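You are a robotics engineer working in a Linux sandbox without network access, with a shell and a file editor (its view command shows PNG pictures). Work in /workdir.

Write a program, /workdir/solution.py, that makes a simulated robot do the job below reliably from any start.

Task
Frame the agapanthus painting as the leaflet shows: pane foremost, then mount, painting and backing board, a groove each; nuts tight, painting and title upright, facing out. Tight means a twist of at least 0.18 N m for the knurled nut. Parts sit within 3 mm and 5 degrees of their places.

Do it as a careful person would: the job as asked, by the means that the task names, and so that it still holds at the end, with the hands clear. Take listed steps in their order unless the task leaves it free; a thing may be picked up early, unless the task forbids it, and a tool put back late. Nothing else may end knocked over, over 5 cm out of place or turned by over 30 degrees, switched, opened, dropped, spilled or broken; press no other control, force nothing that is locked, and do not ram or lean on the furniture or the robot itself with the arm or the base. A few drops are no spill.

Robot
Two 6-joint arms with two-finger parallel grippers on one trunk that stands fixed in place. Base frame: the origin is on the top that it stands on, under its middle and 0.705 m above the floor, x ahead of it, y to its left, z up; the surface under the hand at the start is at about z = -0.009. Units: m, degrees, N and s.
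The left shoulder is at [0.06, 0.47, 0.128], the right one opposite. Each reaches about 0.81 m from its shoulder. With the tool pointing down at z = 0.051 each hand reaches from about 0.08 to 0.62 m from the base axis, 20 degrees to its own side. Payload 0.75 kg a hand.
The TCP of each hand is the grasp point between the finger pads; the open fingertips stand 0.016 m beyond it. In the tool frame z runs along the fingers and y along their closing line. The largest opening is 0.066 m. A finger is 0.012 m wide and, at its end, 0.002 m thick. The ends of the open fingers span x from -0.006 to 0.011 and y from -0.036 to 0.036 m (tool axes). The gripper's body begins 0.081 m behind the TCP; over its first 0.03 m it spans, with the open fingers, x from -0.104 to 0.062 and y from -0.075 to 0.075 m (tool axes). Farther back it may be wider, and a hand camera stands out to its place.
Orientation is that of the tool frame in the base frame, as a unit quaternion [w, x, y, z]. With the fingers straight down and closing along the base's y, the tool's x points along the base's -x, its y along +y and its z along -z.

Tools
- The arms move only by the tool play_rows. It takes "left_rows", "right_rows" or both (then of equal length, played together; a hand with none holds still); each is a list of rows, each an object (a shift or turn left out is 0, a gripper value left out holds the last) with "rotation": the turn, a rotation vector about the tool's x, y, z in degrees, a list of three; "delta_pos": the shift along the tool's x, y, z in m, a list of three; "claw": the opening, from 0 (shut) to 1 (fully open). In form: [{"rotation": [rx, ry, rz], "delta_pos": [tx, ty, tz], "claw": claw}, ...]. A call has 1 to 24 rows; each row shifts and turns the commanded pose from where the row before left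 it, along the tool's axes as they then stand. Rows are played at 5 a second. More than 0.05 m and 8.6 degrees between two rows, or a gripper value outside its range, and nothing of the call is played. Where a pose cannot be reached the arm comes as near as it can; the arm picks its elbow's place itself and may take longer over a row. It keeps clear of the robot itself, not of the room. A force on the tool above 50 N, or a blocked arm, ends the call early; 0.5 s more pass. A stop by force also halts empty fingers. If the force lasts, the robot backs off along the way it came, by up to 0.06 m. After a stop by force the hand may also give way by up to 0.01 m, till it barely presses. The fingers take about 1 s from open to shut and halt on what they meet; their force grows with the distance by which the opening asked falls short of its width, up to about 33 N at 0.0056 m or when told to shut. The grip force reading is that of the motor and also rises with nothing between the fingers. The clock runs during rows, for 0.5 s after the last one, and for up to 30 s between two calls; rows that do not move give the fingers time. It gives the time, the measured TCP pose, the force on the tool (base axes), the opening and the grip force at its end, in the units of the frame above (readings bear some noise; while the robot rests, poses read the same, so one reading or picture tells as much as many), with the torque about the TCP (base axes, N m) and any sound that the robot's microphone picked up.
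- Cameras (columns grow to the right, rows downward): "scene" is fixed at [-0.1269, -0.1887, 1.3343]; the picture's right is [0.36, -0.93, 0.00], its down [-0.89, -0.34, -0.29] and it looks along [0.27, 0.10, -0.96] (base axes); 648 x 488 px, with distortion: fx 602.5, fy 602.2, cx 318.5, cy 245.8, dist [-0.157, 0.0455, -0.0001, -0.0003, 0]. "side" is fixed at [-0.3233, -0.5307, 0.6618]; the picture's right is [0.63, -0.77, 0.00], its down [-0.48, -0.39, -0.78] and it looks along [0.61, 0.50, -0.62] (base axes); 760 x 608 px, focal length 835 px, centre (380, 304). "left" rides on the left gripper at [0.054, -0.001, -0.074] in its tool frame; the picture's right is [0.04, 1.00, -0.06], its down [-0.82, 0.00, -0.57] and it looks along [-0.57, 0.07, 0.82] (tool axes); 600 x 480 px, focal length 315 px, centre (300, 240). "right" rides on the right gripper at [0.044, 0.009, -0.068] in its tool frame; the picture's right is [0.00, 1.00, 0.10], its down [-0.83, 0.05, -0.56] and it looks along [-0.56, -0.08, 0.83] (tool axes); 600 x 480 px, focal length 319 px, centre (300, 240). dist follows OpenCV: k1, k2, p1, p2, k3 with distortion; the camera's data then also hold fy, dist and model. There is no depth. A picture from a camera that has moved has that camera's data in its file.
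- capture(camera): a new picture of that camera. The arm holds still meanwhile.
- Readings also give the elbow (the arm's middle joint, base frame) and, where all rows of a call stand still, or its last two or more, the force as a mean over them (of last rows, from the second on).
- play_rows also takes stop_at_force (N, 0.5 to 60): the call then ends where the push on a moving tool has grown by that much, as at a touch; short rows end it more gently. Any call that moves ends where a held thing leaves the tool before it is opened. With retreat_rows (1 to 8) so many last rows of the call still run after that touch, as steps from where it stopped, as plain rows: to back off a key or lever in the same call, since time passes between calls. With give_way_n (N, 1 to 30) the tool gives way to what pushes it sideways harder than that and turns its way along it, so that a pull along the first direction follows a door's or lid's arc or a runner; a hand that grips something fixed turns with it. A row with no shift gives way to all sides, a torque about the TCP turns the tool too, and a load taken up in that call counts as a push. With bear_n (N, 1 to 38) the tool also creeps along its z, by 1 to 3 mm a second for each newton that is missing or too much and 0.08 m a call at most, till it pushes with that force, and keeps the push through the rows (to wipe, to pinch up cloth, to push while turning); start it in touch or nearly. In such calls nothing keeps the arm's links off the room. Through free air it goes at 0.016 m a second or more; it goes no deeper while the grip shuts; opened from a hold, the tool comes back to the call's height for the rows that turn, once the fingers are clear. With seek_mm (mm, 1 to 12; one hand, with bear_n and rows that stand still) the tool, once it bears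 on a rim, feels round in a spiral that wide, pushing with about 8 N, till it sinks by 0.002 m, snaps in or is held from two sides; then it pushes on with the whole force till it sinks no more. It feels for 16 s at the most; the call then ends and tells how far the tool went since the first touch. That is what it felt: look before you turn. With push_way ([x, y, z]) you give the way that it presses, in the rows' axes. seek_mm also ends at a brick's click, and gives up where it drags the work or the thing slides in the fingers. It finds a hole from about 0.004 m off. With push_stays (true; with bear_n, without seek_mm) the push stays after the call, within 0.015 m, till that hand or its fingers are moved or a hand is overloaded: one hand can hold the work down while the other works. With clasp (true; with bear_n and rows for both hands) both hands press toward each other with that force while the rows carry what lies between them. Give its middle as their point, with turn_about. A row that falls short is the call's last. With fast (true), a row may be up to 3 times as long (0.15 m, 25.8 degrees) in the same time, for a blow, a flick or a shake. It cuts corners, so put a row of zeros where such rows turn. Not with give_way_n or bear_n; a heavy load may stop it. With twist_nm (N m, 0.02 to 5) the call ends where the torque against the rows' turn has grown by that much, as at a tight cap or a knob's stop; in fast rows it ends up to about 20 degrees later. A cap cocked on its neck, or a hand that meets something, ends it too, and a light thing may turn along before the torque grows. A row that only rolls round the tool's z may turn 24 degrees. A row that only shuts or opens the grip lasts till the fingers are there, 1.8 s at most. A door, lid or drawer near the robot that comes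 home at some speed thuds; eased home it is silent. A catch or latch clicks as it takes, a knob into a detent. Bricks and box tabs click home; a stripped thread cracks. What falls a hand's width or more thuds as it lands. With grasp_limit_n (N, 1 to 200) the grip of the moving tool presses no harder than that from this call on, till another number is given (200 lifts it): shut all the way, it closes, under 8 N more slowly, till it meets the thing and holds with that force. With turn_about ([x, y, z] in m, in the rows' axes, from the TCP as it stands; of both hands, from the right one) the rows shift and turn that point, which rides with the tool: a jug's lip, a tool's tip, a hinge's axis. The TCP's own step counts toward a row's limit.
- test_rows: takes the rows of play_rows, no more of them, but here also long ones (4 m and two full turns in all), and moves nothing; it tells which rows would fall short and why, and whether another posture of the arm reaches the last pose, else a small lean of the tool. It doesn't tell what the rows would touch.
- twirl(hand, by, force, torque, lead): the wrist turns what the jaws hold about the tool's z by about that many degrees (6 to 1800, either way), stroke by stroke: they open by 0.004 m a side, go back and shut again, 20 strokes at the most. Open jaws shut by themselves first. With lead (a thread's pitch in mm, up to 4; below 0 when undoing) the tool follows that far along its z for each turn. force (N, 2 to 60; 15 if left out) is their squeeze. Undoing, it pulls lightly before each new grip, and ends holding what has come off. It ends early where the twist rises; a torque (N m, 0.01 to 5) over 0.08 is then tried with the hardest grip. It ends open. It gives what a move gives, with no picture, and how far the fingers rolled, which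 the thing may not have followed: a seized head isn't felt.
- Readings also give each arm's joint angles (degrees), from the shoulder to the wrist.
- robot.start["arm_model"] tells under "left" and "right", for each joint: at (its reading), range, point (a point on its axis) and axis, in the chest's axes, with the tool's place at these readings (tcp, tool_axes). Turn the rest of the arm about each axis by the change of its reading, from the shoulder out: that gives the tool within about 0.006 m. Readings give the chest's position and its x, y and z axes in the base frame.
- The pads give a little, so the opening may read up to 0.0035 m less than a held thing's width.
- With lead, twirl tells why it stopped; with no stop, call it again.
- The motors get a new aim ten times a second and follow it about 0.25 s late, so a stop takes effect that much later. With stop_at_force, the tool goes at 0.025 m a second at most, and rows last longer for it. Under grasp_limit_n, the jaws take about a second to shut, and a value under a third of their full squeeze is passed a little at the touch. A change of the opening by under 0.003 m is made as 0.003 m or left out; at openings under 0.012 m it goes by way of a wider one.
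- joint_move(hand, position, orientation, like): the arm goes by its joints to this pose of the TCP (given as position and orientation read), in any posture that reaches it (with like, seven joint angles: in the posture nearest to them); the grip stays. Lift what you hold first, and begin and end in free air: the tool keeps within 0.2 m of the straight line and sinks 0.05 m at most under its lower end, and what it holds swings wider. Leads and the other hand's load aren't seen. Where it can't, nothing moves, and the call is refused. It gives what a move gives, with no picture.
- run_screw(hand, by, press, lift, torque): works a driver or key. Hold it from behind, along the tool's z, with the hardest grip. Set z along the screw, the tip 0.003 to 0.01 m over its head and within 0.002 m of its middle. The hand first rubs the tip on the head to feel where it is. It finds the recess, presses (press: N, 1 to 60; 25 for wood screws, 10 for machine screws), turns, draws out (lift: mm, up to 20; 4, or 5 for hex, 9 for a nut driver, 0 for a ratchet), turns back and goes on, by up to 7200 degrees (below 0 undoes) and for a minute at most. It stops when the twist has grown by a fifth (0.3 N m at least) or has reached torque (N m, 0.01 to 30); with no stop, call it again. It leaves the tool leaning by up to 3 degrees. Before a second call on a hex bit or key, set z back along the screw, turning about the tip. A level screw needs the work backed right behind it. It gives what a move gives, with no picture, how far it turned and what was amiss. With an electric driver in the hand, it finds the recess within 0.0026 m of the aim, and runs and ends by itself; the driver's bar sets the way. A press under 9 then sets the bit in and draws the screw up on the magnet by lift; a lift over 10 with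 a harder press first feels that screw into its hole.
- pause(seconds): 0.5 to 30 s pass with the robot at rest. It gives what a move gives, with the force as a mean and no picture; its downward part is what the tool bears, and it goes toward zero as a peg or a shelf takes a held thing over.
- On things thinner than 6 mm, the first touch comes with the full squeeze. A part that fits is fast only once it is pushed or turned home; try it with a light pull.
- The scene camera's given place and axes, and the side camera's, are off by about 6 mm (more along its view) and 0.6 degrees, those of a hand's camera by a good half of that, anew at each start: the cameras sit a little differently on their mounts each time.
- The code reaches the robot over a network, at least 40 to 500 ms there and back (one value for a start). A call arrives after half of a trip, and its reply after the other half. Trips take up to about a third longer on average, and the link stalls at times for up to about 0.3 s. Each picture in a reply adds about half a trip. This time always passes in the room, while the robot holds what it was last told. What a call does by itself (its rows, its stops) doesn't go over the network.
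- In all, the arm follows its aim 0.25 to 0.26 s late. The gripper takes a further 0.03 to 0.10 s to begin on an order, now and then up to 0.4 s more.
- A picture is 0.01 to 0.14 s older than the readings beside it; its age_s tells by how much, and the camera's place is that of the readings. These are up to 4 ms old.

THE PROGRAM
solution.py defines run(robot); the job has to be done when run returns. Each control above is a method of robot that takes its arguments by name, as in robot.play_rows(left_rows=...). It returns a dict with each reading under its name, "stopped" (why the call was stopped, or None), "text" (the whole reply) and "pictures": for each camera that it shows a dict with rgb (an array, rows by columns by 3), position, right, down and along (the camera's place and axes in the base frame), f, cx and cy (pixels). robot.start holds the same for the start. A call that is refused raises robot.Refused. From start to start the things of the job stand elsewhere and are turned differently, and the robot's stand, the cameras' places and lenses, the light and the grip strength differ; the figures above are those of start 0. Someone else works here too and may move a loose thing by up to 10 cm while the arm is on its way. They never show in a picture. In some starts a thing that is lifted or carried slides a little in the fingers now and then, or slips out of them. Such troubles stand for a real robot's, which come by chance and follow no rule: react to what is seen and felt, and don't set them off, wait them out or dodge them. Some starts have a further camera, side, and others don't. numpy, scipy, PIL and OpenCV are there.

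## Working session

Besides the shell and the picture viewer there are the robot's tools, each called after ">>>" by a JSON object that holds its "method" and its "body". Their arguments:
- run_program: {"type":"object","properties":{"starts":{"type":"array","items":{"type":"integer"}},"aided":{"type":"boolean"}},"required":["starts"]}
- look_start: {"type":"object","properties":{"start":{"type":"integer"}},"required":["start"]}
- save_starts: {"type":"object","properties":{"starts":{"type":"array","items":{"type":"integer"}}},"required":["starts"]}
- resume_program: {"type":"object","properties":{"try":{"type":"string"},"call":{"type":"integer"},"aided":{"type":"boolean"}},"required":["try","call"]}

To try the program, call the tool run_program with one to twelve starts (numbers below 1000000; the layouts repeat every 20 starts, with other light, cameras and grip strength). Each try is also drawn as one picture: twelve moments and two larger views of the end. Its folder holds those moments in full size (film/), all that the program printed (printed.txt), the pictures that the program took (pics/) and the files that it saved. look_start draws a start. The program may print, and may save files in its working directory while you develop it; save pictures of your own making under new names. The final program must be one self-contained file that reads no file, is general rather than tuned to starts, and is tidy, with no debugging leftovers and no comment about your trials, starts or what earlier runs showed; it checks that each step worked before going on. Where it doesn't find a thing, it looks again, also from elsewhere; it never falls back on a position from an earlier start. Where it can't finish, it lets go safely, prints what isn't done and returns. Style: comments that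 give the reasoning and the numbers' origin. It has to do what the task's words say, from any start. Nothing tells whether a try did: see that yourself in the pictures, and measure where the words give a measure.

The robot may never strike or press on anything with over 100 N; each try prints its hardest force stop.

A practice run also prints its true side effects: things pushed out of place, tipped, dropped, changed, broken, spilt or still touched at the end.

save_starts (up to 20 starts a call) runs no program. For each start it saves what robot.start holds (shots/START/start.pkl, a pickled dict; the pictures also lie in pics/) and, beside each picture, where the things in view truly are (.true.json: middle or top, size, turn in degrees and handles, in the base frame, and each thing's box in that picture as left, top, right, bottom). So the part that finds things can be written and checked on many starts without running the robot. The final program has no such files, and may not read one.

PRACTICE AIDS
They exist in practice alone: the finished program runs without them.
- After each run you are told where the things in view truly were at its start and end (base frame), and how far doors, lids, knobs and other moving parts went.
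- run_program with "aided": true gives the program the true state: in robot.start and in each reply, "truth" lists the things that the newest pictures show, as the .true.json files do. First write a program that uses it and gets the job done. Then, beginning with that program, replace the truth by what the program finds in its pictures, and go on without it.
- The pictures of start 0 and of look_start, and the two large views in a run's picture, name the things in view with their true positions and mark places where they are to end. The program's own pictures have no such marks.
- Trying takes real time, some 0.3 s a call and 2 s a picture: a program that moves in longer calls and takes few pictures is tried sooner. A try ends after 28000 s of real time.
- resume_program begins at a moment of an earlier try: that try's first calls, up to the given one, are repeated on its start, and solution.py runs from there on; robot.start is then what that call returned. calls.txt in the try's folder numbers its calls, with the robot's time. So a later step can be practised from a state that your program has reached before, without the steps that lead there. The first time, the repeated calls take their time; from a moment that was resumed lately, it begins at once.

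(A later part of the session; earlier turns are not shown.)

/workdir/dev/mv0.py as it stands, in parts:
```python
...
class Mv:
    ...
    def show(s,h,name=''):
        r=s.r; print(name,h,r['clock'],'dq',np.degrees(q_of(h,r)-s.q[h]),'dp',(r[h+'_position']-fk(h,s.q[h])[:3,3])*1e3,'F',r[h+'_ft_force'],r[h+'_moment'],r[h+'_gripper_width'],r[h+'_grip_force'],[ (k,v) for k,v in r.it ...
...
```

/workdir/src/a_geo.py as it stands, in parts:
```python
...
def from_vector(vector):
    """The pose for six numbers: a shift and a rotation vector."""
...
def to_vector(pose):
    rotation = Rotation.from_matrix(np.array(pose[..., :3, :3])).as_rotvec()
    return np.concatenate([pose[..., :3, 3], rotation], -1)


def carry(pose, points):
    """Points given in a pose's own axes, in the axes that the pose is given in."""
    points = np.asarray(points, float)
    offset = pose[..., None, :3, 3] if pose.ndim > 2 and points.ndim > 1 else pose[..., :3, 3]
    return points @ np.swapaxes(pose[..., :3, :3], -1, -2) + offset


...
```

View /workdir/v/m1.png

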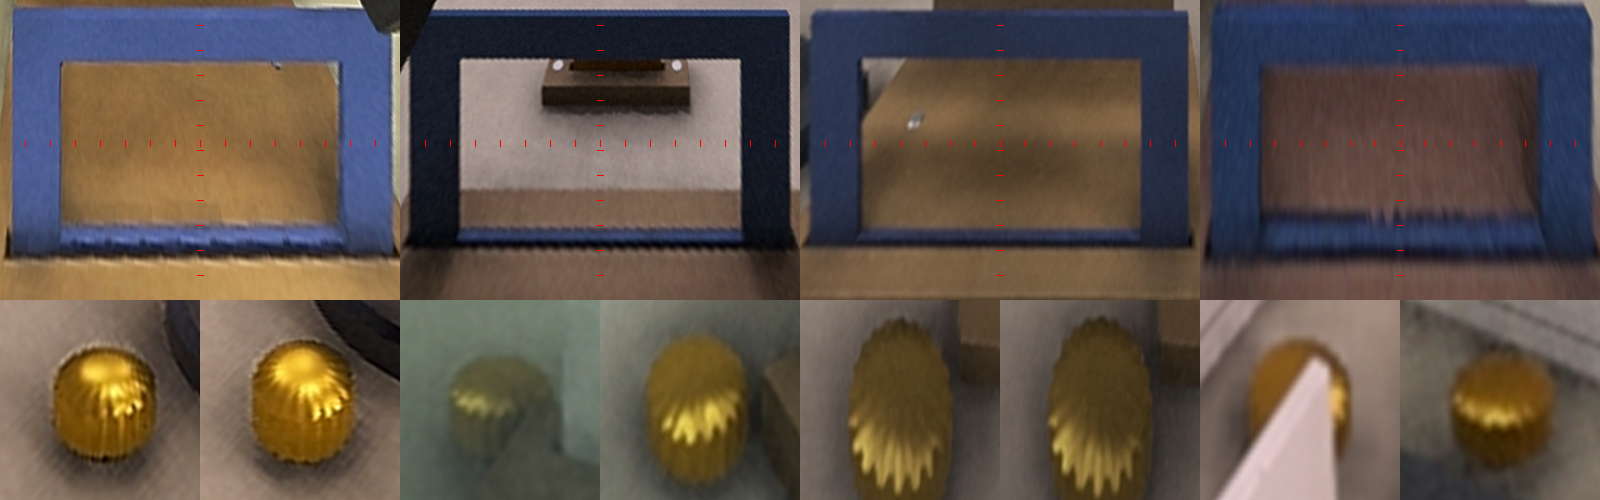

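View /workdir/v/m.png

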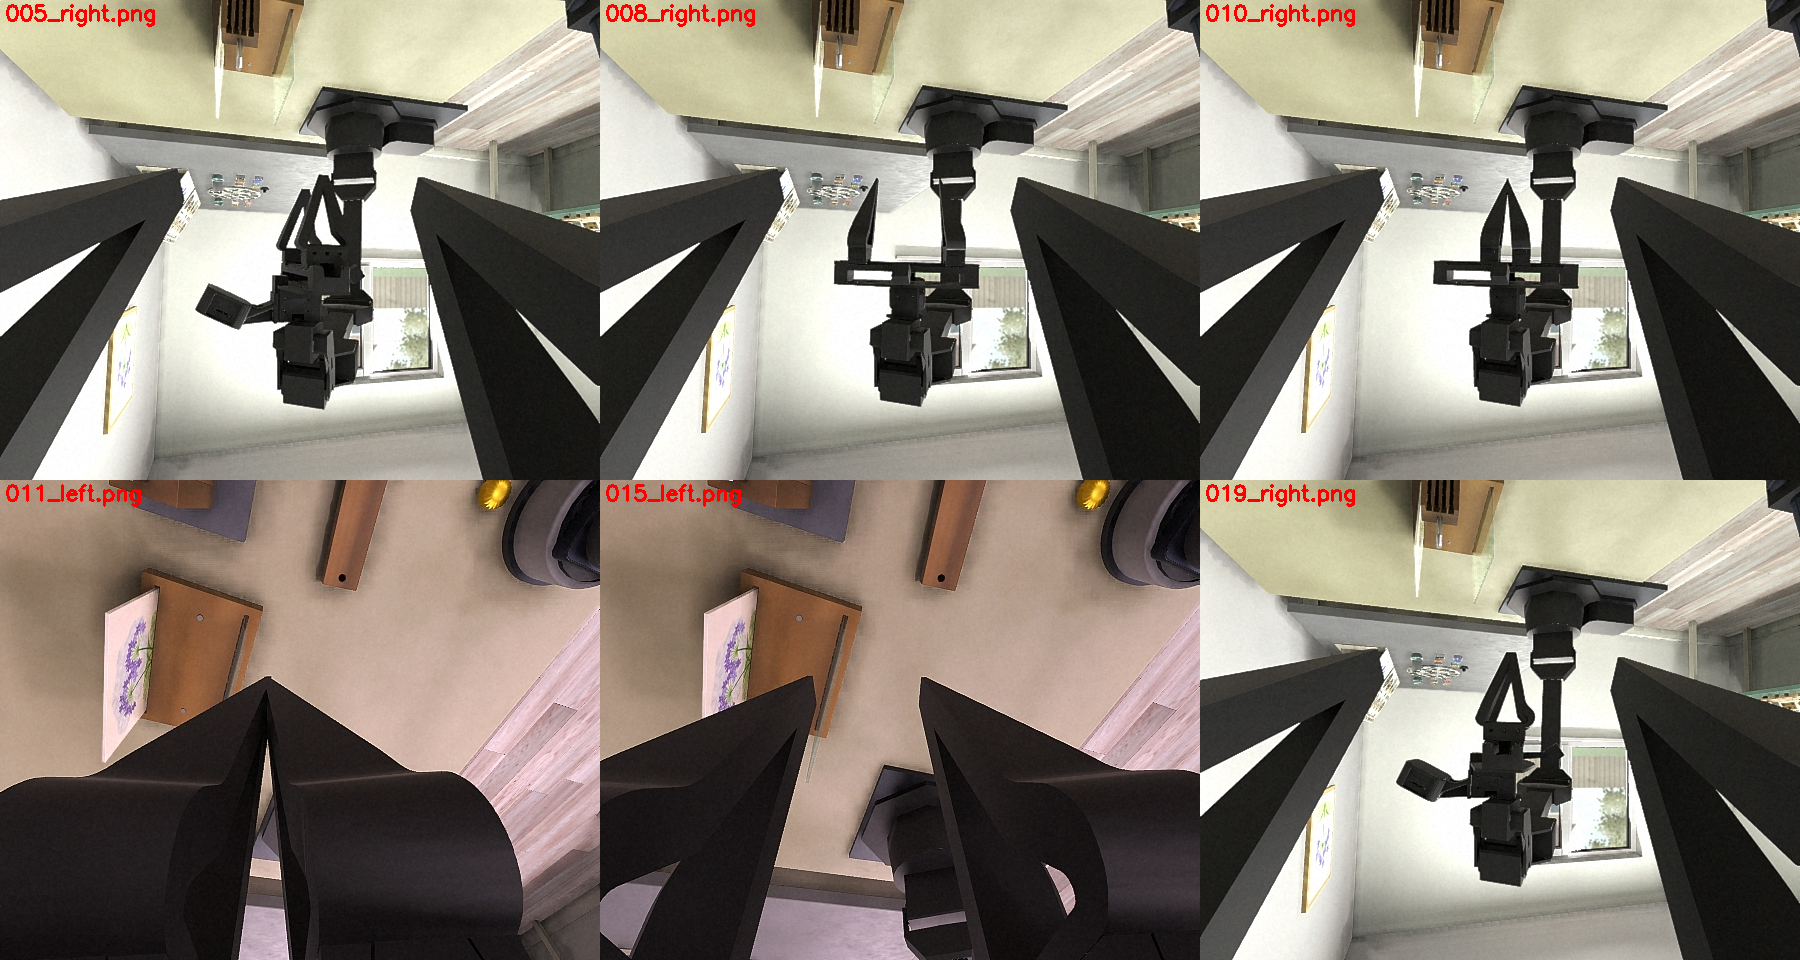

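```bash
cd /workdir && cat dev/id4.py dev/exp5.py; cat runs/006_start0/pics/010_left.json; python3 - <<'E'
import pickle
s=pickle.load(open('/workdir/shots/0/start.pkl','rb'))
print({k:v for k,v in s['pictures']['left'].items() if k!='rgb'})
print({k:v for k,v in s['pictures']['scene'].items() if k!='rgb'})
L=pickle.load(open('/workdir/runs/006_start0/log.pkl','rb'))
print({k:v for k,v in L[3][2].items() if k not in('truth',)})
E
```

```text
exec(open('/workdir/dev/ident.py').read())
from scipy.optimize import least_squares
def fkx(hand,q,dl=np.zeros(3)):
    R=rz(q[0])@ry(q[1]); p0=np.array([0.06,0.47*SIDE[hand],0.128]); p1=p0+R@UP*(1+dl[0]/.3)
    R2=R@ry(q[2]); p2=p1+R2[:,2]*(FORE+dl[1])
    R3=R2@rz(q[3]); R4=R3@ry(q[4])@rz(q[5]); p=p2+R4[:,2]*(HAND+dl[2])
    ms=[((p0+p1)/2+0.2*(p1-p0),0.79),((p1+p2)/2,0.85),(p2+R4[:,2]*0.085-R4[:,0]*0.012,0.9)]
    tq=lambda o,ax,mm:sum(np.cross(c-o,[0,0,-9.81*m])@ax for c,m in mm)
    g=np.array([0,tq(p0,R[:,1],ms),tq(p1,R[:,1],ms[1:]),tq(p2,R2[:,2],ms[2:]),tq(p2,R3[:,1],ms[2:]),tq(p2,R4[:,2],ms[2:])])
    return pose(R4,p),g
if __name__=='__main__':
  for k in (0,1,7,16):
    st=Start(f'/workdir/runs/006_start{k}/log.pkl'); _,st.T,st.cam=pickle.load(open(f'fitb{k}.pkl','rb'))[:3]
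    for h in SIDE:
        I=[i for i,l in enumerate(st.L) if l[1]==h]; C=st.C[h]; u,_,v=np.linalg.svd(C[:3,:3]); C[:3,:3]=u@v
        Q=[ik(h,cam_T(st.L[i][3])@np.linalg.inv(C)) for i in I]; G=[fkx(h,q)[1] for q in Q]
        def res(x,mask):
            x=x*mask; out=[]
            for i,q,g in zip(I,Q,G):
                T=expT(x[18:24])@fkx(h,q+x[:6]+x[6:12]*g+x[24:30]*np.tanh(g/0.1))[0]@expT(x[12:18])
                Tt=st.cam[i]@np.linalg.inv(C); Tt=Tt; e=np.linalg.inv(T)@Tt
                out.append(np.r_[(e[:3,3]+e[:3,:3]@[-.03,0,.1]-[-.03,0,.1])*1e3,np.degrees(Rot.from_matrix(e[:3,:3]).as_rotvec())*3])
            return np.r_[np.ravel(out),x*5]
        for name,on in (('none',[]),('off+cam',[0,2]),('+grav',[0,1,2]),('+base',[0,1,2,3]),('+play',[0,1,2,3,4])):
            mask=np.repeat([j in on for j in range(5)],6)
            s=least_squares(res,np.zeros(30),args=(mask,),loss='soft_l1',x_scale=0.01); r=res(s.x,mask)[:-30].reshape(-1,6)/[1,1,1,3,3,3]
            print(k,h,name,'rms',np.sqrt((r**2).mean(0)),'med',np.median(abs(r),0))
        print('    off',np.degrees(s.x[:6]),'grav',np.degrees(s.x[7:12]),'cam',s.x[12:15]*1e3,np.degrees(s.x[15:18]),'base',s.x[18:21]*1e3,np.degrees(s.x[21:24]),'play',np.degrees(s.x[25:30]))
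def qfine(h,r):
    q=q_of(h,r); T=T_of(h,r)
    def f(v):
        F=fk(h,v); el=np.array([0.06,0.47*SIDE[h],0.128])+rz(v[0])@ry(v[1])@UP
        return np.r_[(F[:3,3]-T[:3,3])/1e-4,Rot.from_matrix(F[:3,:3]@T[:3,:3].T).as_rotvec()/8e-4,(v-q)/1e-3,(el-r[h+'_elbow'])/3e-4]
    f0=f(q); J=np.array([(f(q+1e-6*e)-f0)/1e-6 for e in np.eye(6)]).T
    return q-np.linalg.lstsq(J,f0,rcond=None)[0]
def run(robot):
    m=Mv(robot); out=[]; rng=np.random.default_rng(0)
    Q={}
    for h in SIDE:
        T=tool(-90*SIDE[h],35,[0.28,0.13*SIDE[h],0.26]); m.joint(h,tool(180,0,[0.28,0.25*SIDE[h],0.27])); m.joint(h,T); q=ik(h,T)
        robot.joint_move(hand=h,position=[float(v) for v in T[:3,3]],orientation=qR(T[:3,:3]),like=like(h,q)); m.cmd[h]=T; Q[h]=q
    def go(tag,offs):
        rows={}
        for h in SIDE:
            rr=[]
            for o in offs:
                T=fk(h,Q[h]+np.radians(o)); rr.append(row(m.cmd[h],T)); m.cmd[h]=T
            rows[h+'_rows']=rr
        r=robot.play_rows(**rows)
        out.append((tag,np.ones(6)*offs[-1],{h:np.degrees(qfine(h,r)-Q[h]) for h in SIDE},r['clock']))
    s=np.array([1,1,-1,1,1,-1.])
    go('i',[-1*s,-2*s,-3*s]); go('i',[-2*s,-1*s,0*s])
    for i in range(1,25): go('fine',[0.05*i*s])
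    for i in range(3): go('wait',[1.2*s]*3)
    for i in range(8):
        c=rng.uniform(-.5,.5,6)
        go('slow',[c-1*s,c-2*s,c-3*s,c-3*s,c-1*s]+[c-s*t for t in np.linspace(.9,0,10)]+[c]*2)
    for i in range(8):
        c=rng.uniform(-.5,.5,6)
        go('fast',[c-1*s,c-2*s,c-3*s,c-3*s,c-1.5*s]+[c]*3)
    A=np.array([.2,1.0,.45,.3,.25,.25])*s
    for i in range(8):
        c=rng.uniform(-.5,.5,6)
        go('dith',[c]+[c+(A+0.6*s*t)*(-1)**k for k,t in enumerate(np.linspace(1,-.1,12))]+[c]*2)
    pickle.dump(out,open('log.pkl','wb'))
{"position": [0.2617, 0.2355, 0.2548], "right": [0.9962, 0.0606, 0.0619], "down": [-0.0043, -0.6786, 0.7345], "along": [0.0866, -0.7321, -0.6757], "f": 314.9, "cx": 300.0, "cy": 240.0, "age_s": 0.036}{'position': array([ 0.2383, -0.0034,  0.2999]), 'right': array([-0.0389,  0.9962,  0.077 ]), 'down': array([ 0.827 , -0.0112,  0.5621]), 'along': array([ 0.5609,  0.0856, -0.8235]), 'f': 314.9, 'cx': 300.0, 'cy': 240.0, 'age_s': 0.022}
{'position': array([-0.1269, -0.1887,  1.3343]), 'right': array([ 0.3597, -0.9331,  0.    ]), 'down': array([-0.8927, -0.3442, -0.2911]), 'along': array([ 0.2716,  0.1047, -0.9567]), 'f': 602.5, 'cx': 318.5, 'cy': 245.8, 'fy': 602.2, 'dist': array([-1.57e-01,  4.55e-02, -1.00e-04, -3.00e-04,  0.00e+00]), 'model': 'radial', 'age_s': 0.101}
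{'stopped': None, 'text': 'clock: 22.2\nleft_position: [0.2627, 0.1099, 0.2257]\nleft_orientation: [0.037, 0.85, 0.508, 0.133]\nleft_ft_force: [5.0, -11.5, 4.4]\nleft_mean force: [5.02, -11.62, 4.19]\nleft_moment: [0.13, 0.16, 0.05]\nleft_gripper_width: 0.066\nleft_grip_force: 0.1\nleft_joint angles: [68.1, 8.5, 0.0, 81.1, -15.7, 88.6, -50.1]\nleft_elbow: [0.0979, 0.374, 0.4161]\nright_position: [0.2803, -0.451, 0.281]\nright_orientation: [0.002, -0.001, 1.0, 0.0]\nright_ft_force: [0.2, -0.6, 2.6]\nright_mean force: [-0.22, -0.92, 3.16]\nright_moment: [-0.02, -0.18, 0.04]\nright_gripper_width: 0.066\nright_grip_force: 0.0\nright_joint angles: [4.9, -25.3, 0.0, 104.5, 0.0, 100.6, 4.8]\nright_elbow: [-0.014, -0.476, 0.425]\nchest position: [-0.0, -0.0001, 0.128]\nchest axes: [[1.0, 0.0, 0.0], [0.0, 1.0, 0.0], [0.0, 0.0, 1.0]]', 'clock': 22.2, 'left_position': [0.2627, 0.1099, 0.2257], 'left_orientation': [0.037, 0.85, 0.508, 0.133], 'left_ft_force': [5.0, -11.5, 4.4], 'left_mean force': [5.02, -11.62, 4.19], 'left_moment': [0.13, 0.16, 0.05], 'left_gripper_width': 0.066, 'left_grip_force': 0.1, 'left_joint angles': [68.1, 8.5, 0.0, 81.1, -15.7, 88.6, -50.1], 'left_elbow': [0.0979, 0.374, 0.4161], 'right_position': [0.2803, -0.451, 0.281], 'right_orientation': [0.002, -0.001, 1.0, 0.0], 'right_ft_force': [0.2, -0.6, 2.6], 'right_mean force': [-0.22, -0.92, 3.16], 'right_moment': [-0.02, -0.18, 0.04], 'right_gripper_width': 0.066, 'right_grip_force': 0.0, 'right_joint angles': [4.9, -25.3, 0.0, 104.5, 0.0, 100.6, 4.8], 'right_elbow': [-0.014, -0.476, 0.425], 'chest position': [-0.0, -0.0001, 0.128], 'chest axes': [[1.0, 0.0, 0.0], [0.0, 1.0, 0.0], [0.0, 0.0, 1.0]]}
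```

```bash
cd /workdir && cat > src/b_parts.py <<'E'


# ---------------------------------------------------------------------------------- parts
# The kit's proportions in mm, measured by fitting edges in many views. The whole kit comes
# a little larger or smaller, across and in height apart; the estimate finds those two factors.
# A part's own X runs along its length, its front looks toward -Y, and Z = 0 is its underside.

BASE_TOP = 21.45
POST_X, POST_Y, POST_TOP = (69.1, 92.0), (-15.3, 20.5), 131.9
GROOVE_END = 75.9
GROOVE_Y = {'pane': -7.9, 'mount': -0.9, 'painting': 6.1, 'backing board': 13.1}
SILL_TOP = 31.0
STUD_X, STUD_Y, STUD_TOP = 82.7, 2.6, 161.2
TITLE_Y = -31.9
SHEET_X, SHEET_TOP = 75.0, 105.0
TITLE_X, TITLE_TOP = 28.0, 24.0
HALF_THICKNESS = 1.5
RAIL_X, RAIL_Y, RAIL_TOP = 92.1, 18.0, 18.0
NUT_RADIUS, NUT_TOP = 12.3, 18.0
RACK_TOP, RACK_SLOT_Y, RACK_FLOOR = 19.55, 45.3, 5.0
HOLDER_TOP, HOLDER_FLOOR = 11.75, 4.0
FOOT = 0.6                  # so much of a standing part's side is lost in the table's cover


def outline(xs, ys, z):
    corners = [(xs[0], ys[0], z), (xs[1], ys[0], z), (xs[1], ys[1], z), (xs[0], ys[1], z)]
    return list(zip(corners, corners[1:] + corners[:1]))


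def uprights(xs, ys, zs):
    return [((x, y, zs[0]), (x, y, zs[1])) for x in xs for y in ys]


def block(xs, ys, zs):
    return outline(xs, ys, zs[0]) + outline(xs, ys, zs[1]) + uprights(xs, ys, zs)


def ring(x, y, z, radius, count=8):
    """A polygon whose sides touch the circle at their middles, where they are sampled."""
    radius = radius / np.cos(np.pi / count)
    corners = [(x + radius * np.cos(angle), y + radius * np.sin(angle), z)
               for angle in np.linspace(0, 2 * np.pi, count + 1)]
    return list(zip(corners, corners[1:]))


def both(half):
    return -half, half


class Shape:
    """Edges to look for, and boxes (x range, y range, z range) that hide and collide."""

    def __init__(self, edges, boxes, clear=False):
        self.edges = np.array(edges, float) * MM
        self.boxes = np.sort(np.array(boxes, float), -1).swapaxes(1, 2) * MM
        self.low, self.high = self.boxes[:, 0].min(0), self.boxes[:, 1].max(0)
        self.clear = clear

    def edges_from(self, eye):
        return self.edges


class Round(Shape):
    """An upright cylinder. It glitters, so only its outline against the background counts."""

    def __init__(self, radius, height):
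        rims = [ring(0, 0, z, radius - 0.3, 16) for z in (FOOT / 2, height)]    # mid-knurl
        super().__init__(rims[0] + rims[1], [(both(radius), both(radius), (0, height))])

    def edges_from(self, eye):
        radius, height = self.high[X], self.high[Z]
        lower, upper = np.split(self.edges, 2)
        outward = lower.mean(1)[:, :2]
        facing = ((eye[:2] - outward) * outward).sum(1) > 0
        edges = [*lower[facing != (eye[Z] < 0)], *upper[facing != (eye[Z] > height)]]
        if norm(eye[:2]) > radius:
            for sign in (1, -1):
                angle = np.arctan2(eye[Y], eye[X]) + sign * np.arccos(radius / norm(eye[:2]))
                edges += uprights([radius * np.cos(angle)], [radius * np.sin(angle)], (0, height))
        return np.array(edges)


def frame_shape():
    base = both(110), both(47.5), (FOOT, BASE_TOP)
    sill = both(POST_X[0]), POST_Y, (BASE_TOP, SILL_TOP)
    lip = both(POST_X[0]), (POST_Y[0], -10.9), (BASE_TOP, 38.0)
    boxes = [base, sill, lip]
    edges = block(*base) + outline(both(28.9), (TITLE_Y - 2.1, TITLE_Y + 2.1), BASE_TOP)
    edges += outline(both(POST_X[1]), POST_Y, BASE_TOP)
    edges += [((-POST_X[0], y, z), (POST_X[0], y, z))
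              for y, z in ((POST_Y[1], SILL_TOP), (lip[Y][0], lip[Z][1]), (lip[Y][1], lip[Z][1]))]
    for end in (1, -1):
        inner, outer, bottom = end * POST_X[0], end * POST_X[1], end * GROOVE_END
        stud = end * STUD_X
        boxes += [((inner, outer), POST_Y, (BASE_TOP, POST_TOP)),
                  ((stud - 3, stud + 3), (STUD_Y - 3, STUD_Y + 3), (POST_TOP, STUD_TOP))]
        edges += uprights((inner, outer), POST_Y, (lip[Z][1], POST_TOP))
        edges += outline((inner, outer), POST_Y, POST_TOP)[:3]
        for y in GROOVE_Y.values():
            edges += [((bottom, y - 2.85, POST_TOP), (bottom, y + 2.85, POST_TOP))]
            edges += uprights([inner], (y - 1.8, y + 1.8), (43, POST_TOP - 12))
    return Shape(edges, boxes)


def stand_shape(half_x, half_y, top, screw_x, slots=()):
    """A rack or the title's holder: a slotted board with two screw heads."""
    board = both(half_x), both(half_y), (FOOT, top)
    edges = block(*board) + [edge for x in both(screw_x) for edge in ring(x, 0, top + 1.1, 2.9)]
    for y in slots:
        edges += outline(both(77.8), (y - 2.7, y + 2.7), top)
    return Shape(edges, [board])


def plate_shape(half_x, top, clear=False):
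    plate = both(half_x), both(HALF_THICKNESS), (0, top)
    return Shape(block(*plate), [plate], clear)


def mount_shape():
    faces, window_x, window_z = both(HALF_THICKNESS), 55.5, (18.0, 87.0)
    bars = [(both(SHEET_X), faces, zs) for zs in ((0, window_z[0]), (window_z[1], SHEET_TOP))]
    bars += [((end * window_x, end * SHEET_X), faces, (0, SHEET_TOP)) for end in (1, -1)]
    edges = block(both(SHEET_X), faces, (0, SHEET_TOP)) + block(both(window_x), faces, window_z)
    return Shape(edges, bars)


def rail_shape():
    bar = both(RAIL_X), both(RAIL_Y), (FOOT / 2, RAIL_TOP)
    holes = [edge for x in both(STUD_X) for edge in ring(x, 0, RAIL_TOP, 3.2)]
    return Shape(block(*bar) + holes, [bar])


RACK = stand_shape(87.1, 60.4, RACK_TOP, 60.2, both(RACK_SLOT_Y))
NUT = Round(NUT_RADIUS, NUT_TOP)
SHAPES = {
    'frame': frame_shape(), 'left rack': RACK, 'right rack': RACK, 'rail': rail_shape(),
    'holder': stand_shape(45, 11.9, HOLDER_TOP, 38), 'mount': mount_shape(),
    'painting': plate_shape(SHEET_X, SHEET_TOP), 'backing board': plate_shape(SHEET_X, SHEET_TOP),
    'title': plate_shape(TITLE_X, TITLE_TOP), 'first nut': NUT, 'second nut': NUT,
    'pane': plate_shape(SHEET_X, SHEET_TOP, clear=True),
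}
RACKS = ('left rack', 'right rack')
NUTS = ('first nut', 'second nut')
SHEETS = ('backing board', 'painting', 'mount', 'pane')     # in the leaflet's order
E
```

```text
(no output)
```

```bash
cd /workdir && cat > src/c_estimate.py <<'E'


# ------------------------------------------------------------------------------- estimate

def spread(shifts_mm, turns_deg):
    """Standard deviations for a pose; one number stands for all three axes."""
    return np.r_[np.broadcast_to(shifts_mm, 3) * MM, np.broadcast_to(turns_deg, 3) * DEG]


class Estimate:
    """An extended Kalman filter. Its models are functions of the state that take whole
    arrays of states, so one call gives all the derivatives."""

    PROBE = 1e-3            # standard deviations, for the derivatives

    def __init__(self):
        self.x, self.cov = np.zeros(0), np.zeros((0, 0))
        self.size_slot = self.unknowns([0.05, 0.08])

    def unknowns(self, deviations):
        slot = slice(len(self.x), len(self.x) + len(deviations))
        self.x = np.pad(self.x, (0, len(deviations)))
        self.cov = np.pad(self.cov, (0, len(deviations)))
        self.cov[slot, slot] = np.diag(np.square(deviations))
        return slot

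    def size(self, x=None):
        """The kit's scale along X, Y and Z."""
        return 1 + (self.x if x is None else x)[..., self.size_slot][..., [0, 0, 1]]

    def scaled(self, point_mm, x=None):
        """The shift to a point of the parts' tables, at the kit's true size."""
        point = self.size(x) * point_mm * MM
        return from_vector(np.concatenate([point, 0 * point], -1))

    def snapshot(self):
        return self.x.copy(), self.cov.copy()

    def restore(self, snapshot):
        self.x, self.cov = snapshot[0].copy(), snapshot[1].copy()

    def slopes(self, model):
        """A square root of the covariance, and the model's change along each of its columns."""
        values, vectors = np.linalg.eigh(self.cov)
        root = vectors * np.sqrt(np.maximum(values, 0))
        outputs = model(self.x + self.PROBE * np.vstack([0 * self.x, root.T]))
        return root, (outputs[1:] - outputs[0]).reshape(len(root), -1).T / self.PROBE

    def modes(self, model, count):
        """The ways of changing the state by one deviation that change the model most."""
        root, slopes = self.slopes(model)
        ways = np.linalg.eigh(slopes.T @ slopes)[1][:, ::-1][:, :count]
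        return root @ ways, slopes @ ways

    def absorb(self, modes, step, information):
        """Move by step along the modes, about which that much has been learnt."""
        unit = np.eye(len(step))
        self.x = self.x + modes @ step
        self.cov = self.cov - modes @ (unit - inv(unit + information)) @ modes.T

    def constrain(self, model, deviations):
        """Take in that the model's outputs are zero, within the given deviations."""
        modes, slopes = self.modes(lambda x: model(x) / deviations, len(deviations))
        information, step = slopes.T @ slopes, np.zeros(len(deviations))
        for _ in range(3):
            miss = slopes @ step - model(self.x + modes @ step) / deviations
            step = np.linalg.solve(np.eye(len(step)) + information, slopes.T @ miss)
        self.absorb(modes, step, information)

    def fade(self, slot, kept, deviations):
        """Let these unknowns drift back toward their first spread; kept is the share that stays."""
        self.x[slot] *= kept
        self.cov[slot] *= kept
        self.cov[:, slot] *= kept
        self.cov[slot, slot] += (1 - kept ** 2) * np.diag(np.square(deviations))


class Body:
    """Anything with an uncertain pose. It rides on its parent: the table, a part or a hand."""

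    def __init__(self, estimate, parent=None, base=None, deviations=(0,) * 6):
        self.estimate, self.parent = estimate, parent
        self.base = np.eye(4) if base is None else base
        self.slot = estimate.unknowns(deviations)

    def on_parent(self, x=None):
        return self.base @ from_vector((self.estimate.x if x is None else x)[..., self.slot])

    def pose(self, x=None):
        return self.parent.pose(x) @ self.on_parent(x) if self.parent else self.on_parent(x)

    def put(self, parent, deviations, where=None, about=(0, 0, 0)):
        """Ride on parent from now on, at where(state) or else where the body is now."""
        estimate, where = self.estimate, where or self.pose

        def relative(x):
            return inv(parent.pose(x)) @ where(x)

        base = relative(estimate.x)
        root, slopes = estimate.slopes(lambda x: to_vector(inv(base) @ relative(x)))
        root[self.slot] = slopes
        estimate.x[self.slot], estimate.cov = 0, root @ root.T
        self.parent, self.base = parent, base
        self.loosen(deviations, about)

    def loosen(self, deviations, about=(0, 0, 0)):
        """Allow for a chance move in the body's own axes, turning about the given point."""
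        lever = np.eye(6)
        lever[:3, 3:] = np.cross(about, np.eye(3)).T
        self.estimate.cov[self.slot, self.slot] += lever @ np.diag(np.square(deviations)) @ lever.T


class Thing(Body):
    """A part of the kit, or a stand. It has no parent while its place is not known."""

    def __init__(self, estimate, name):
        super().__init__(estimate)
        self.name, self.shape = name, SHAPES[name]

    def stretched(self, x=None):
        """Takes the points of its shape to the base frame."""
        size = self.estimate.size(x)
        return self.pose(x) * np.concatenate([size, np.ones_like(size[..., :1])], -1)[..., None, :]

    def at(self, *point_mm, x=None):
        """The pose, with this thing's axes, of a point of the parts' tables."""
        return self.pose(x) @ self.estimate.scaled(point_mm, x)

    def middle(self):
        return carry(self.stretched(), (self.shape.low + self.shape.high) / 2)
E
cat > src/d_vision.py <<'E'


# --------------------------------------------------------------------------------- vision

TO_LUMA_CHROMA = np.array([[0.3, 0.59, 0.11], [0.7, -0.59, -0.11], [-0.3, -0.59, 0.89]], 'f')
DIRECTIONS = 8              # classes of edge direction in the coarse search
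MARK_SPACING = 7            # px between the samples along an edge
GOOD_FIT = 0.55             # a right fit finds some 85 % of its edges, a wrong one under 40 %


def camera_pose(data):
    axes = Rotation.from_matrix(np.c_[data['right'], data['down'], data['along']])
    return from_vector(np.r_[data['position'], axes.as_rotvec()])


def ray_hits(eye, points, boxes, reach=1.0, skin=0.2 * MM):
    """Whether the rays from eye toward the points enter a box before reach times their length."""
    way = points - eye
    way = np.where(np.abs(way) < 1e-12, 1e-12, way)[:, None]
    first, second = (boxes[:, 0] + skin - eye) / way, (boxes[:, 1] - skin - eye) / way
    enter, leave = np.minimum(first, second).max(2), np.maximum(first, second).min(2)
    return ((enter < leave) & (enter < reach) & (leave > 0)).any(1)


def best_step(score, slopes, widths, draws):
    """Cross-entropy search along whitened modes, while the score is blurred less and less."""
    random = np.random.default_rng(0)
    count = slopes.shape[-1]
    steps = random.normal(size=(draws, count)) * random.uniform(0.2, 1.5, (draws, 1))
    metric = slopes.T @ slopes / len(slopes)
    for width in widths:
        best = steps[np.argsort(0.5 * (steps ** 2).sum(1) - score(steps, width))[:25]]
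        scatter = np.linalg.cholesky(inv(metric / (0.4 * width) ** 2 + 3 * np.eye(count)))
        steps = np.repeat(best, 30, 0)
        steps = np.vstack([best, steps + random.normal(size=steps.shape) @ scatter.T])
    return best[0]


class Marks:
    """Sample points on those edges of a thing that a picture should show."""

    def __init__(self, picture, thing, view=None, others=()):
        view = picture.view(thing) if view is None else view
        back = inv(view)
        edges = thing.shape.edges_from(back[:3, 3])
        rays = carry(view, edges)
        rays /= norm(rays, axis=2, keepdims=True)
        lengths = picture.focal[X] * norm(rays[:, 0] - rays[:, 1], axis=1)
        spacing = MARK_SPACING * (2 if thing.shape.clear else 1)    # faint edges: average more
        counts = np.where(lengths > 2, np.clip(np.round(lengths / spacing - 0.3), 1, 40), 0)
        edge = np.repeat(np.arange(len(edges)), counts.astype(int))
        place = np.concatenate([(np.arange(count) + 0.7) / (count + 0.4) for count in counts])
        along = edges[edge, 1] - edges[edge, 0]
        points = edges[edge, 0] + place[:, None] * along
        seen = carry(view, points)
        pixels = picture.project(seen)
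        tangents = picture.project(carry(view, points + 1e-3 * along)) - pixels
        spans = norm(tangents, axis=1) + 1e-12
        tangents /= spans[:, None]
        normals = np.c_[-tangents[:, Y], tangents[:, X]]
        metres = seen[:, Z] / picture.focal[X]

        def on_thing(offset):
            beside = seen + np.pad(normals, ((0, 0), (0, 1))) * offset * metres[:, None]
            return ray_hits(back[:3, 3], carry(back, beside), thing.shape.boxes, np.inf, 0)

        keep = picture.shows(seen)
        weights = np.ones(len(points))
        if not isinstance(thing.shape, Round):
            keep &= ~ray_hits(back[:3, 3], points, thing.shape.boxes)
            # A crease may not show at all, and close to the outline it would be taken for that.
            crease = on_thing(0.2) & on_thing(-0.2)
            keep &= ~crease | (on_thing(2.5) & on_thing(-2.5))
            weights[crease] = 0.5
        for other in others:
            if other is not thing and not other.shape.clear:
                into = inv(picture.view(other))
                keep &= ~ray_hits(into[:3, 3], carry(into, seen), other.shape.boxes)
        self.thing, self.count = thing, int(keep.sum())
        self.points, self.pixels, self.weights = points[keep], pixels[keep], weights[keep]
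        self.tangents, self.normals = tangents[keep], normals[keep]
        self.spans = np.minimum(spans * 1e3 / counts[edge], spacing)[keep]
        # A third of a pixel of noise and 0.2 mm of error in the shape; the marks of one edge
        # share their error, so that they count as three at most.
        self.noise = np.hypot(0.35, 0.2 * MM / metres[keep])
        self.share = 1 / (1 + np.bincount(edge[keep], minlength=len(edges))[edge[keep]] / 3)
        angles = np.arctan2(self.normals[:, Y], self.normals[:, X])
        self.directions = np.round(angles * DIRECTIONS / np.pi).astype(int) % DIRECTIONS


class Picture:
    """One picture, to be used before the arms move again."""

    def __init__(self, data, camera, robot_balls):
        self.rgb, self.camera, self.estimate = np.asarray(data['rgb']), camera, camera.estimate
        self.focal = np.array([data['f'], data.get('fy', data['f'])])
        self.centre = np.array([data['cx'], data['cy']]) - 0.5      # pixel middles are whole
        self.distortion = data.get('dist')
        self.extent = np.array(self.rgb.shape[1::-1])
        smooth = cv2.GaussianBlur(self.rgb.astype('f') @ TO_LUMA_CHROMA.T, (0, 0), 0.7)
        self.gradient = [cv2.Scharr(smooth, -1, 1 - axis, axis, scale=1 / 32) for axis in (X, Y)]
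        self.edge_distances = None
        self.robot_depth = np.full(self.rgb.shape[:2], np.inf, 'f')
        centres, radii = carry(inv(camera.pose()), robot_balls[0]), robot_balls[1] + 1.5 * MM
        for index in np.argsort(-centres[:, Z]):
            centre, radius = centres[index], radii[index]
            if centre[Z] > max(radius, 0.45 * norm(centre)):
                size = int(self.focal[X] * radius * norm(centre) / centre[Z] ** 2) + 2
                middle = tuple(int(value) for value in self.project(centre))
                cv2.circle(self.robot_depth, middle, size, float(centre[Z] - radius), -1)

    def view(self, thing, x=None):
        return inv(self.camera.pose(x)) @ thing.stretched(x)

    def project(self, points):
        flat = points[..., :2] / np.maximum(points[..., 2:], 0.01)
        if self.distortion is not None:
            k1, k2, p1, p2, k3 = self.distortion
            square = np.minimum((flat ** 2).sum(-1, keepdims=True), 1.0)
            skew = 2 * (p2 * flat[..., :1] + p1 * flat[..., 1:])
            flat = (flat * (1 + square * (k1 + square * (k2 + square * k3)) + skew)
                    + square * [p2, p1])
        return flat * self.focal + self.centre

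    def lookup(self, pixels):
        """Rows and columns for these pixel places, and whether they lie well in the picture."""
        whole = np.round(pixels).astype(int)
        inside = np.clip(whole, 3, self.extent - 4)
        return inside[..., Y], inside[..., X], (inside == whole).all(-1)

    def shows(self, points):
        """Whether points (camera axes) lie in the picture and are not hidden by the robot."""
        rows, columns, inside = self.lookup(self.project(points))
        return inside & (points[..., Z] > 0.03) & (points[..., Z] < self.robot_depth[rows, columns])

    def colours(self, points):
        """The colours at points of the base frame, and whether each point is in view."""
        seen = carry(inv(self.camera.pose()), points)
        rows, columns, _ = self.lookup(self.project(seen))
        return self.rgb[rows, columns].astype(float), self.shows(seen)

    def nearness(self, pixels, directions, width):
        """From 1 on an edge of the same direction to 0 far off; 0.3 where nothing can be seen."""
        if self.edge_distances is None:
            gx, gy = self.gradient
            xx, yy, xy = (gx * gx).sum(2), (gy * gy).sum(2), (gx * gy).sum(2)
            angle, strength = np.arctan2(2 * xy, xx - yy) / 2, 20 * np.sqrt(xx + yy)
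            edges = cv2.Canny((strength * np.cos(angle)).astype('i2'),
                              (strength * np.sin(angle)).astype('i2'), 60, 140, L2gradient=True)
            self.edge_distances = np.array([cv2.distanceTransform(
                ((edges == 0) | (np.cos(2 * (angle - k * np.pi / DIRECTIONS)) < 0.75)).astype('u1'),
                cv2.DIST_L2, 3) for k in range(DIRECTIONS)])
        rows, columns, inside = self.lookup(pixels)
        near = 1 / (1 + (self.edge_distances[directions, rows, columns] / width) ** 2)
        return np.where(inside & np.isinf(self.robot_depth[rows, columns]), near, 0.3)

    def crossings(self, marks, reach):
        """Where edges cross each mark's normal (px from the mark), and how strong they are."""
        offsets = np.arange(-reach, reach + 0.1, 0.5)
        across = 0
        places = np.linspace(-0.4, 0.4, 7 if marks.thing.shape.clear else 3)
        for place in places:
            start = marks.pixels + place * marks.spans[:, None] * marks.tangents
            grid = (start[:, None] + offsets[:, None] * marks.normals[:, None]).astype('f')
            for axis in (X, Y):
                across = across + (cv2.remap(self.gradient[axis], grid, None, cv2.INTER_CUBIC)
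                                   * marks.normals[:, axis, None, None])
        # In units of the faintest edge that counts, in grey levels a pixel.
        size = norm(across, axis=2) / len(places) / (1.0 if marks.thing.shape.clear else 2.0)
        before, here, after = size[:, :-4], size[:, 2:-2], size[:, 4:]
        bulge = 2 * here - before - after
        peak = (here >= size[:, 1:-3]) & (here > size[:, 3:-1]) & (here > 1) & (bulge > 0)
        refined = offsets[2:-2] + np.clip((after - before) / np.maximum(2 * bulge, 1e-6), -0.5, 0.5)
        return refined, np.where(peak, np.minimum(here, 7), 0)

    def pixel_model(self, *all_marks):
        return lambda x: np.concatenate([self.project(carry(self.view(marks.thing, x), marks.points))
                                         for marks in all_marks], -2)

    def align(self, things, others):
        """Bring things to within some pixels of their edges, if they may be farther off."""
        all_marks = [Marks(self, thing, others=others) for thing in things]
        if sum(marks.count for marks in all_marks) < 8:
            return
        model = self.pixel_model(*all_marks)
        every = slice(None, None, 1 + sum(marks.count for marks in all_marks) // 400)
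        modes, slopes = self.estimate.modes(lambda x: model(x)[..., every, :], 8)
        doubt = np.sqrt(2 * (slopes ** 2).sum() / len(slopes))
        if doubt < 7:
            return
        pixels = model(self.estimate.x)[every]
        directions = np.concatenate([marks.directions for marks in all_marks])[every]
        weights = np.concatenate([marks.weights for marks in all_marks])[every]

        def score(steps, width):
            moved = pixels + (steps @ slopes.T).reshape(len(steps), -1, 2)
            return 2 * self.nearness(moved, directions, width) @ weights

        step = best_step(score, slopes, np.geomspace(min(doubt / 2, 10), 1.4, 7), 2500)
        self.estimate.absorb(modes, step, slopes.T @ slopes / len(slopes) / 1.5 ** 2)

    def fit(self, thing, others):
        """Fit a thing's edges, and take the result in if it is good.

        Gives the share of its edges that were found, or None if too little of it is in view.
        """
        estimate, before = self.estimate, self.estimate.snapshot()
        if not thing.shape.clear:
            self.align([thing], others)
        marks = Marks(self, thing, others=others)
        if marks.count < 8:
            estimate.restore(before)
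            return None
        pixels = self.pixel_model(marks)

        def offsets(x):
            return ((pixels(x) - marks.pixels) * marks.normals).sum(-1)

        modes, slopes = estimate.modes(offsets, 8)
        doubt = np.sqrt((slopes ** 2).sum(1))
        found, strength = self.crossings(marks, np.clip(round(3 * doubt.max()), 7, 30))
        step, index = np.zeros(8), np.arange(marks.count)

        def score(steps, width):
            # A lone edge on a mark's normal is strong evidence, one among many is weak.
            blurred = cv2.GaussianBlur(strength, (0, 1), 2 * width)
            odds = np.log(0.3 + 0.7 * blurred / (strength.mean(1, keepdims=True) + 0.1))
            bins = np.round(2 * steps @ slopes.T).astype(int) + odds.shape[1] // 2
            return odds[index, bins.clip(0, odds.shape[1] - 1)] @ (marks.weights * marks.share ** 0.5)

        if doubt.mean() > 0.7:
            step = best_step(score, slopes, np.geomspace(max(doubt.mean() / 2, 1), 0.6, 5), 1500)
        for width in (3, 2.5, 2, 2, 1.7, 1.7):
            window = width * marks.noise
            misses = found - offsets(estimate.x + modes @ step)[:, None]
            nearest = (np.log(strength + 1e-300) - 0.5 * (misses / window[:, None]) ** 2).argmax(1)
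            miss = np.where(strength[index, nearest] > 0, misses[index, nearest], 1e3)
            weights = marks.weights * marks.share / (marks.noise * (1 + (miss / window) ** 2)) ** 2
            information = (slopes.T * weights) @ slopes
            step = np.linalg.solve(np.eye(8) + information,
                                   (slopes.T * weights) @ (miss + slopes @ step))
        quality = np.average(np.abs(miss) < 2 * marks.noise, weights=marks.weights)
        if quality >= GOOD_FIT:
            estimate.absorb(modes, step, information)
        else:
            estimate.restore(before)
        return quality
E
```

```text
(no output)
```

```bash
cd /workdir/dev && OMP_NUM_THREADS=1 timeout 500 python3 id4.py | grep '    off' | cut -c1-260; python3 - <<'E'
import pickle,numpy as np
print(np.array([pickle.load(open(f'/workdir/shots/{s}/start.pkl','rb'))['pictures']['scene']['position'] for s in range(20)]).T.round(2).tolist())
E
```

```text
    off [ 0.14  0.14  0.19 -0.55  1.28  0.85] grav [-0.03 -0.21 -0.27  0.1  -0.01] cam [0.22 3.28 3.46] [ 0.13 -0.04  0.85] base [ 2.89  1.32 -2.2 ] [0.21 0.18 0.07] play [ 0.14  0.19  0.02 -0.03  0.03]
    off [ 0.34 -0.15  0.19 -2.09  1.63  1.52] grav [-0.01 -0.12 -0.16 -0.17  0.01] cam [-2.58  0.    1.31] [0.27 0.   1.52] base [ 1.28  0.41 -3.62] [-0.33  0.39  0.37] play [-0.15  0.19  0.01  0.01  0.06]
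    off [ 0.25 -0.59  0.7  -1.18 -0.39  0.05] grav [-0.   -0.23 -0.02  0.51 -0.01] cam [ 7.48  1.   -1.84] [ 0.09 -0.19  0.05] base [0.77 1.63 3.95] [0.42 1.29 0.24] play [-0.59  0.7   0.05  0.08  0.  ]
    off [ 0.26 -0.05 -0.21 -1.66  0.5  -0.95] grav [-0.02 -0.03  0.67  0.24 -0.08] cam [-1.07 -0.44 -0.56] [-0.09 -0.3  -0.95] base [-3.56  0.13 -0.18] [-0.32  0.54  0.17] play [-0.05 -0.21 -0.08 -0.03  0.06]
    off [ 0.03  0.14  0.02 -0.55  0.31  0.32] grav [-0.01  0.06 -0.08 -0.02 -0.02] cam [ 1.03 -0.25  8.77] [ 0.37 -0.2   0.32] base [4.22 2.4  2.63] [-0.09 -0.04 -0.08] play [ 0.14  0.02 -0.01 -0.   -0.05]
    off [ 0.4  -0.25 -0.05 -2.79  1.29  0.27] grav [-0.01  0.    0.14  0.14 -0.04] cam [ 0.7  -3.89 -7.3 ] [ 0.19 -0.13  0.27] base [-2.06  0.74  1.85] [-0.15  0.74  0.35] play [-0.25 -0.05  0.06 -0.   -0.09]
    off [ 0.29  0.3   0.02 -1.76 -0.71  1.06] grav [-0.03 -0.16 -0.15  0.06  0.01] cam [ 1.54  1.37 -2.24] [ 0.04 -0.16  1.06] base [-1.94  1.03 -0.6 ] [-0.04 -0.04  0.35] play [ 0.3   0.02  0.02 -0.01  0.09]
    off [ 0.26  0.23 -0.01 -1.79  1.09  1.44] grav [-0.02 -0.06  0.07  0.24 -0.01] cam [-1.05 -4.01  2.58] [0.17 0.07 1.44] base [0.12 0.5  0.17] [-0.06 -0.01  0.26] play [ 0.23 -0.01 -0.   -0.01  0.02]
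[[-0.13, 0.14, 0.3, -0.05, 0.11, -0.0, 0.11, 0.11, -0.03, -0.09, -0.01, 0.07, -0.14, -0.06, 0.0, -0.02, 0.04, -0.07, 0.04, -0.03], [-0.19, 0.06, -0.09, 0.02, 0.42, -0.21, 0.0, 0.1, 0.01, -0.06, -0.01, 0.02, 0.07, 0.21, -0.05, 0.01, 0.02, 0.43, 0.1, 0.11], [1.33, 1.01, 1.04, 1.05, 1.0, 0.95, 1.01, 0.97, 1.14, 1.02, 1.04, 1.0, 0.96, 1.33, 0.97, 0.96, 0.96, 1.27, 0.97, 1.02]]
```

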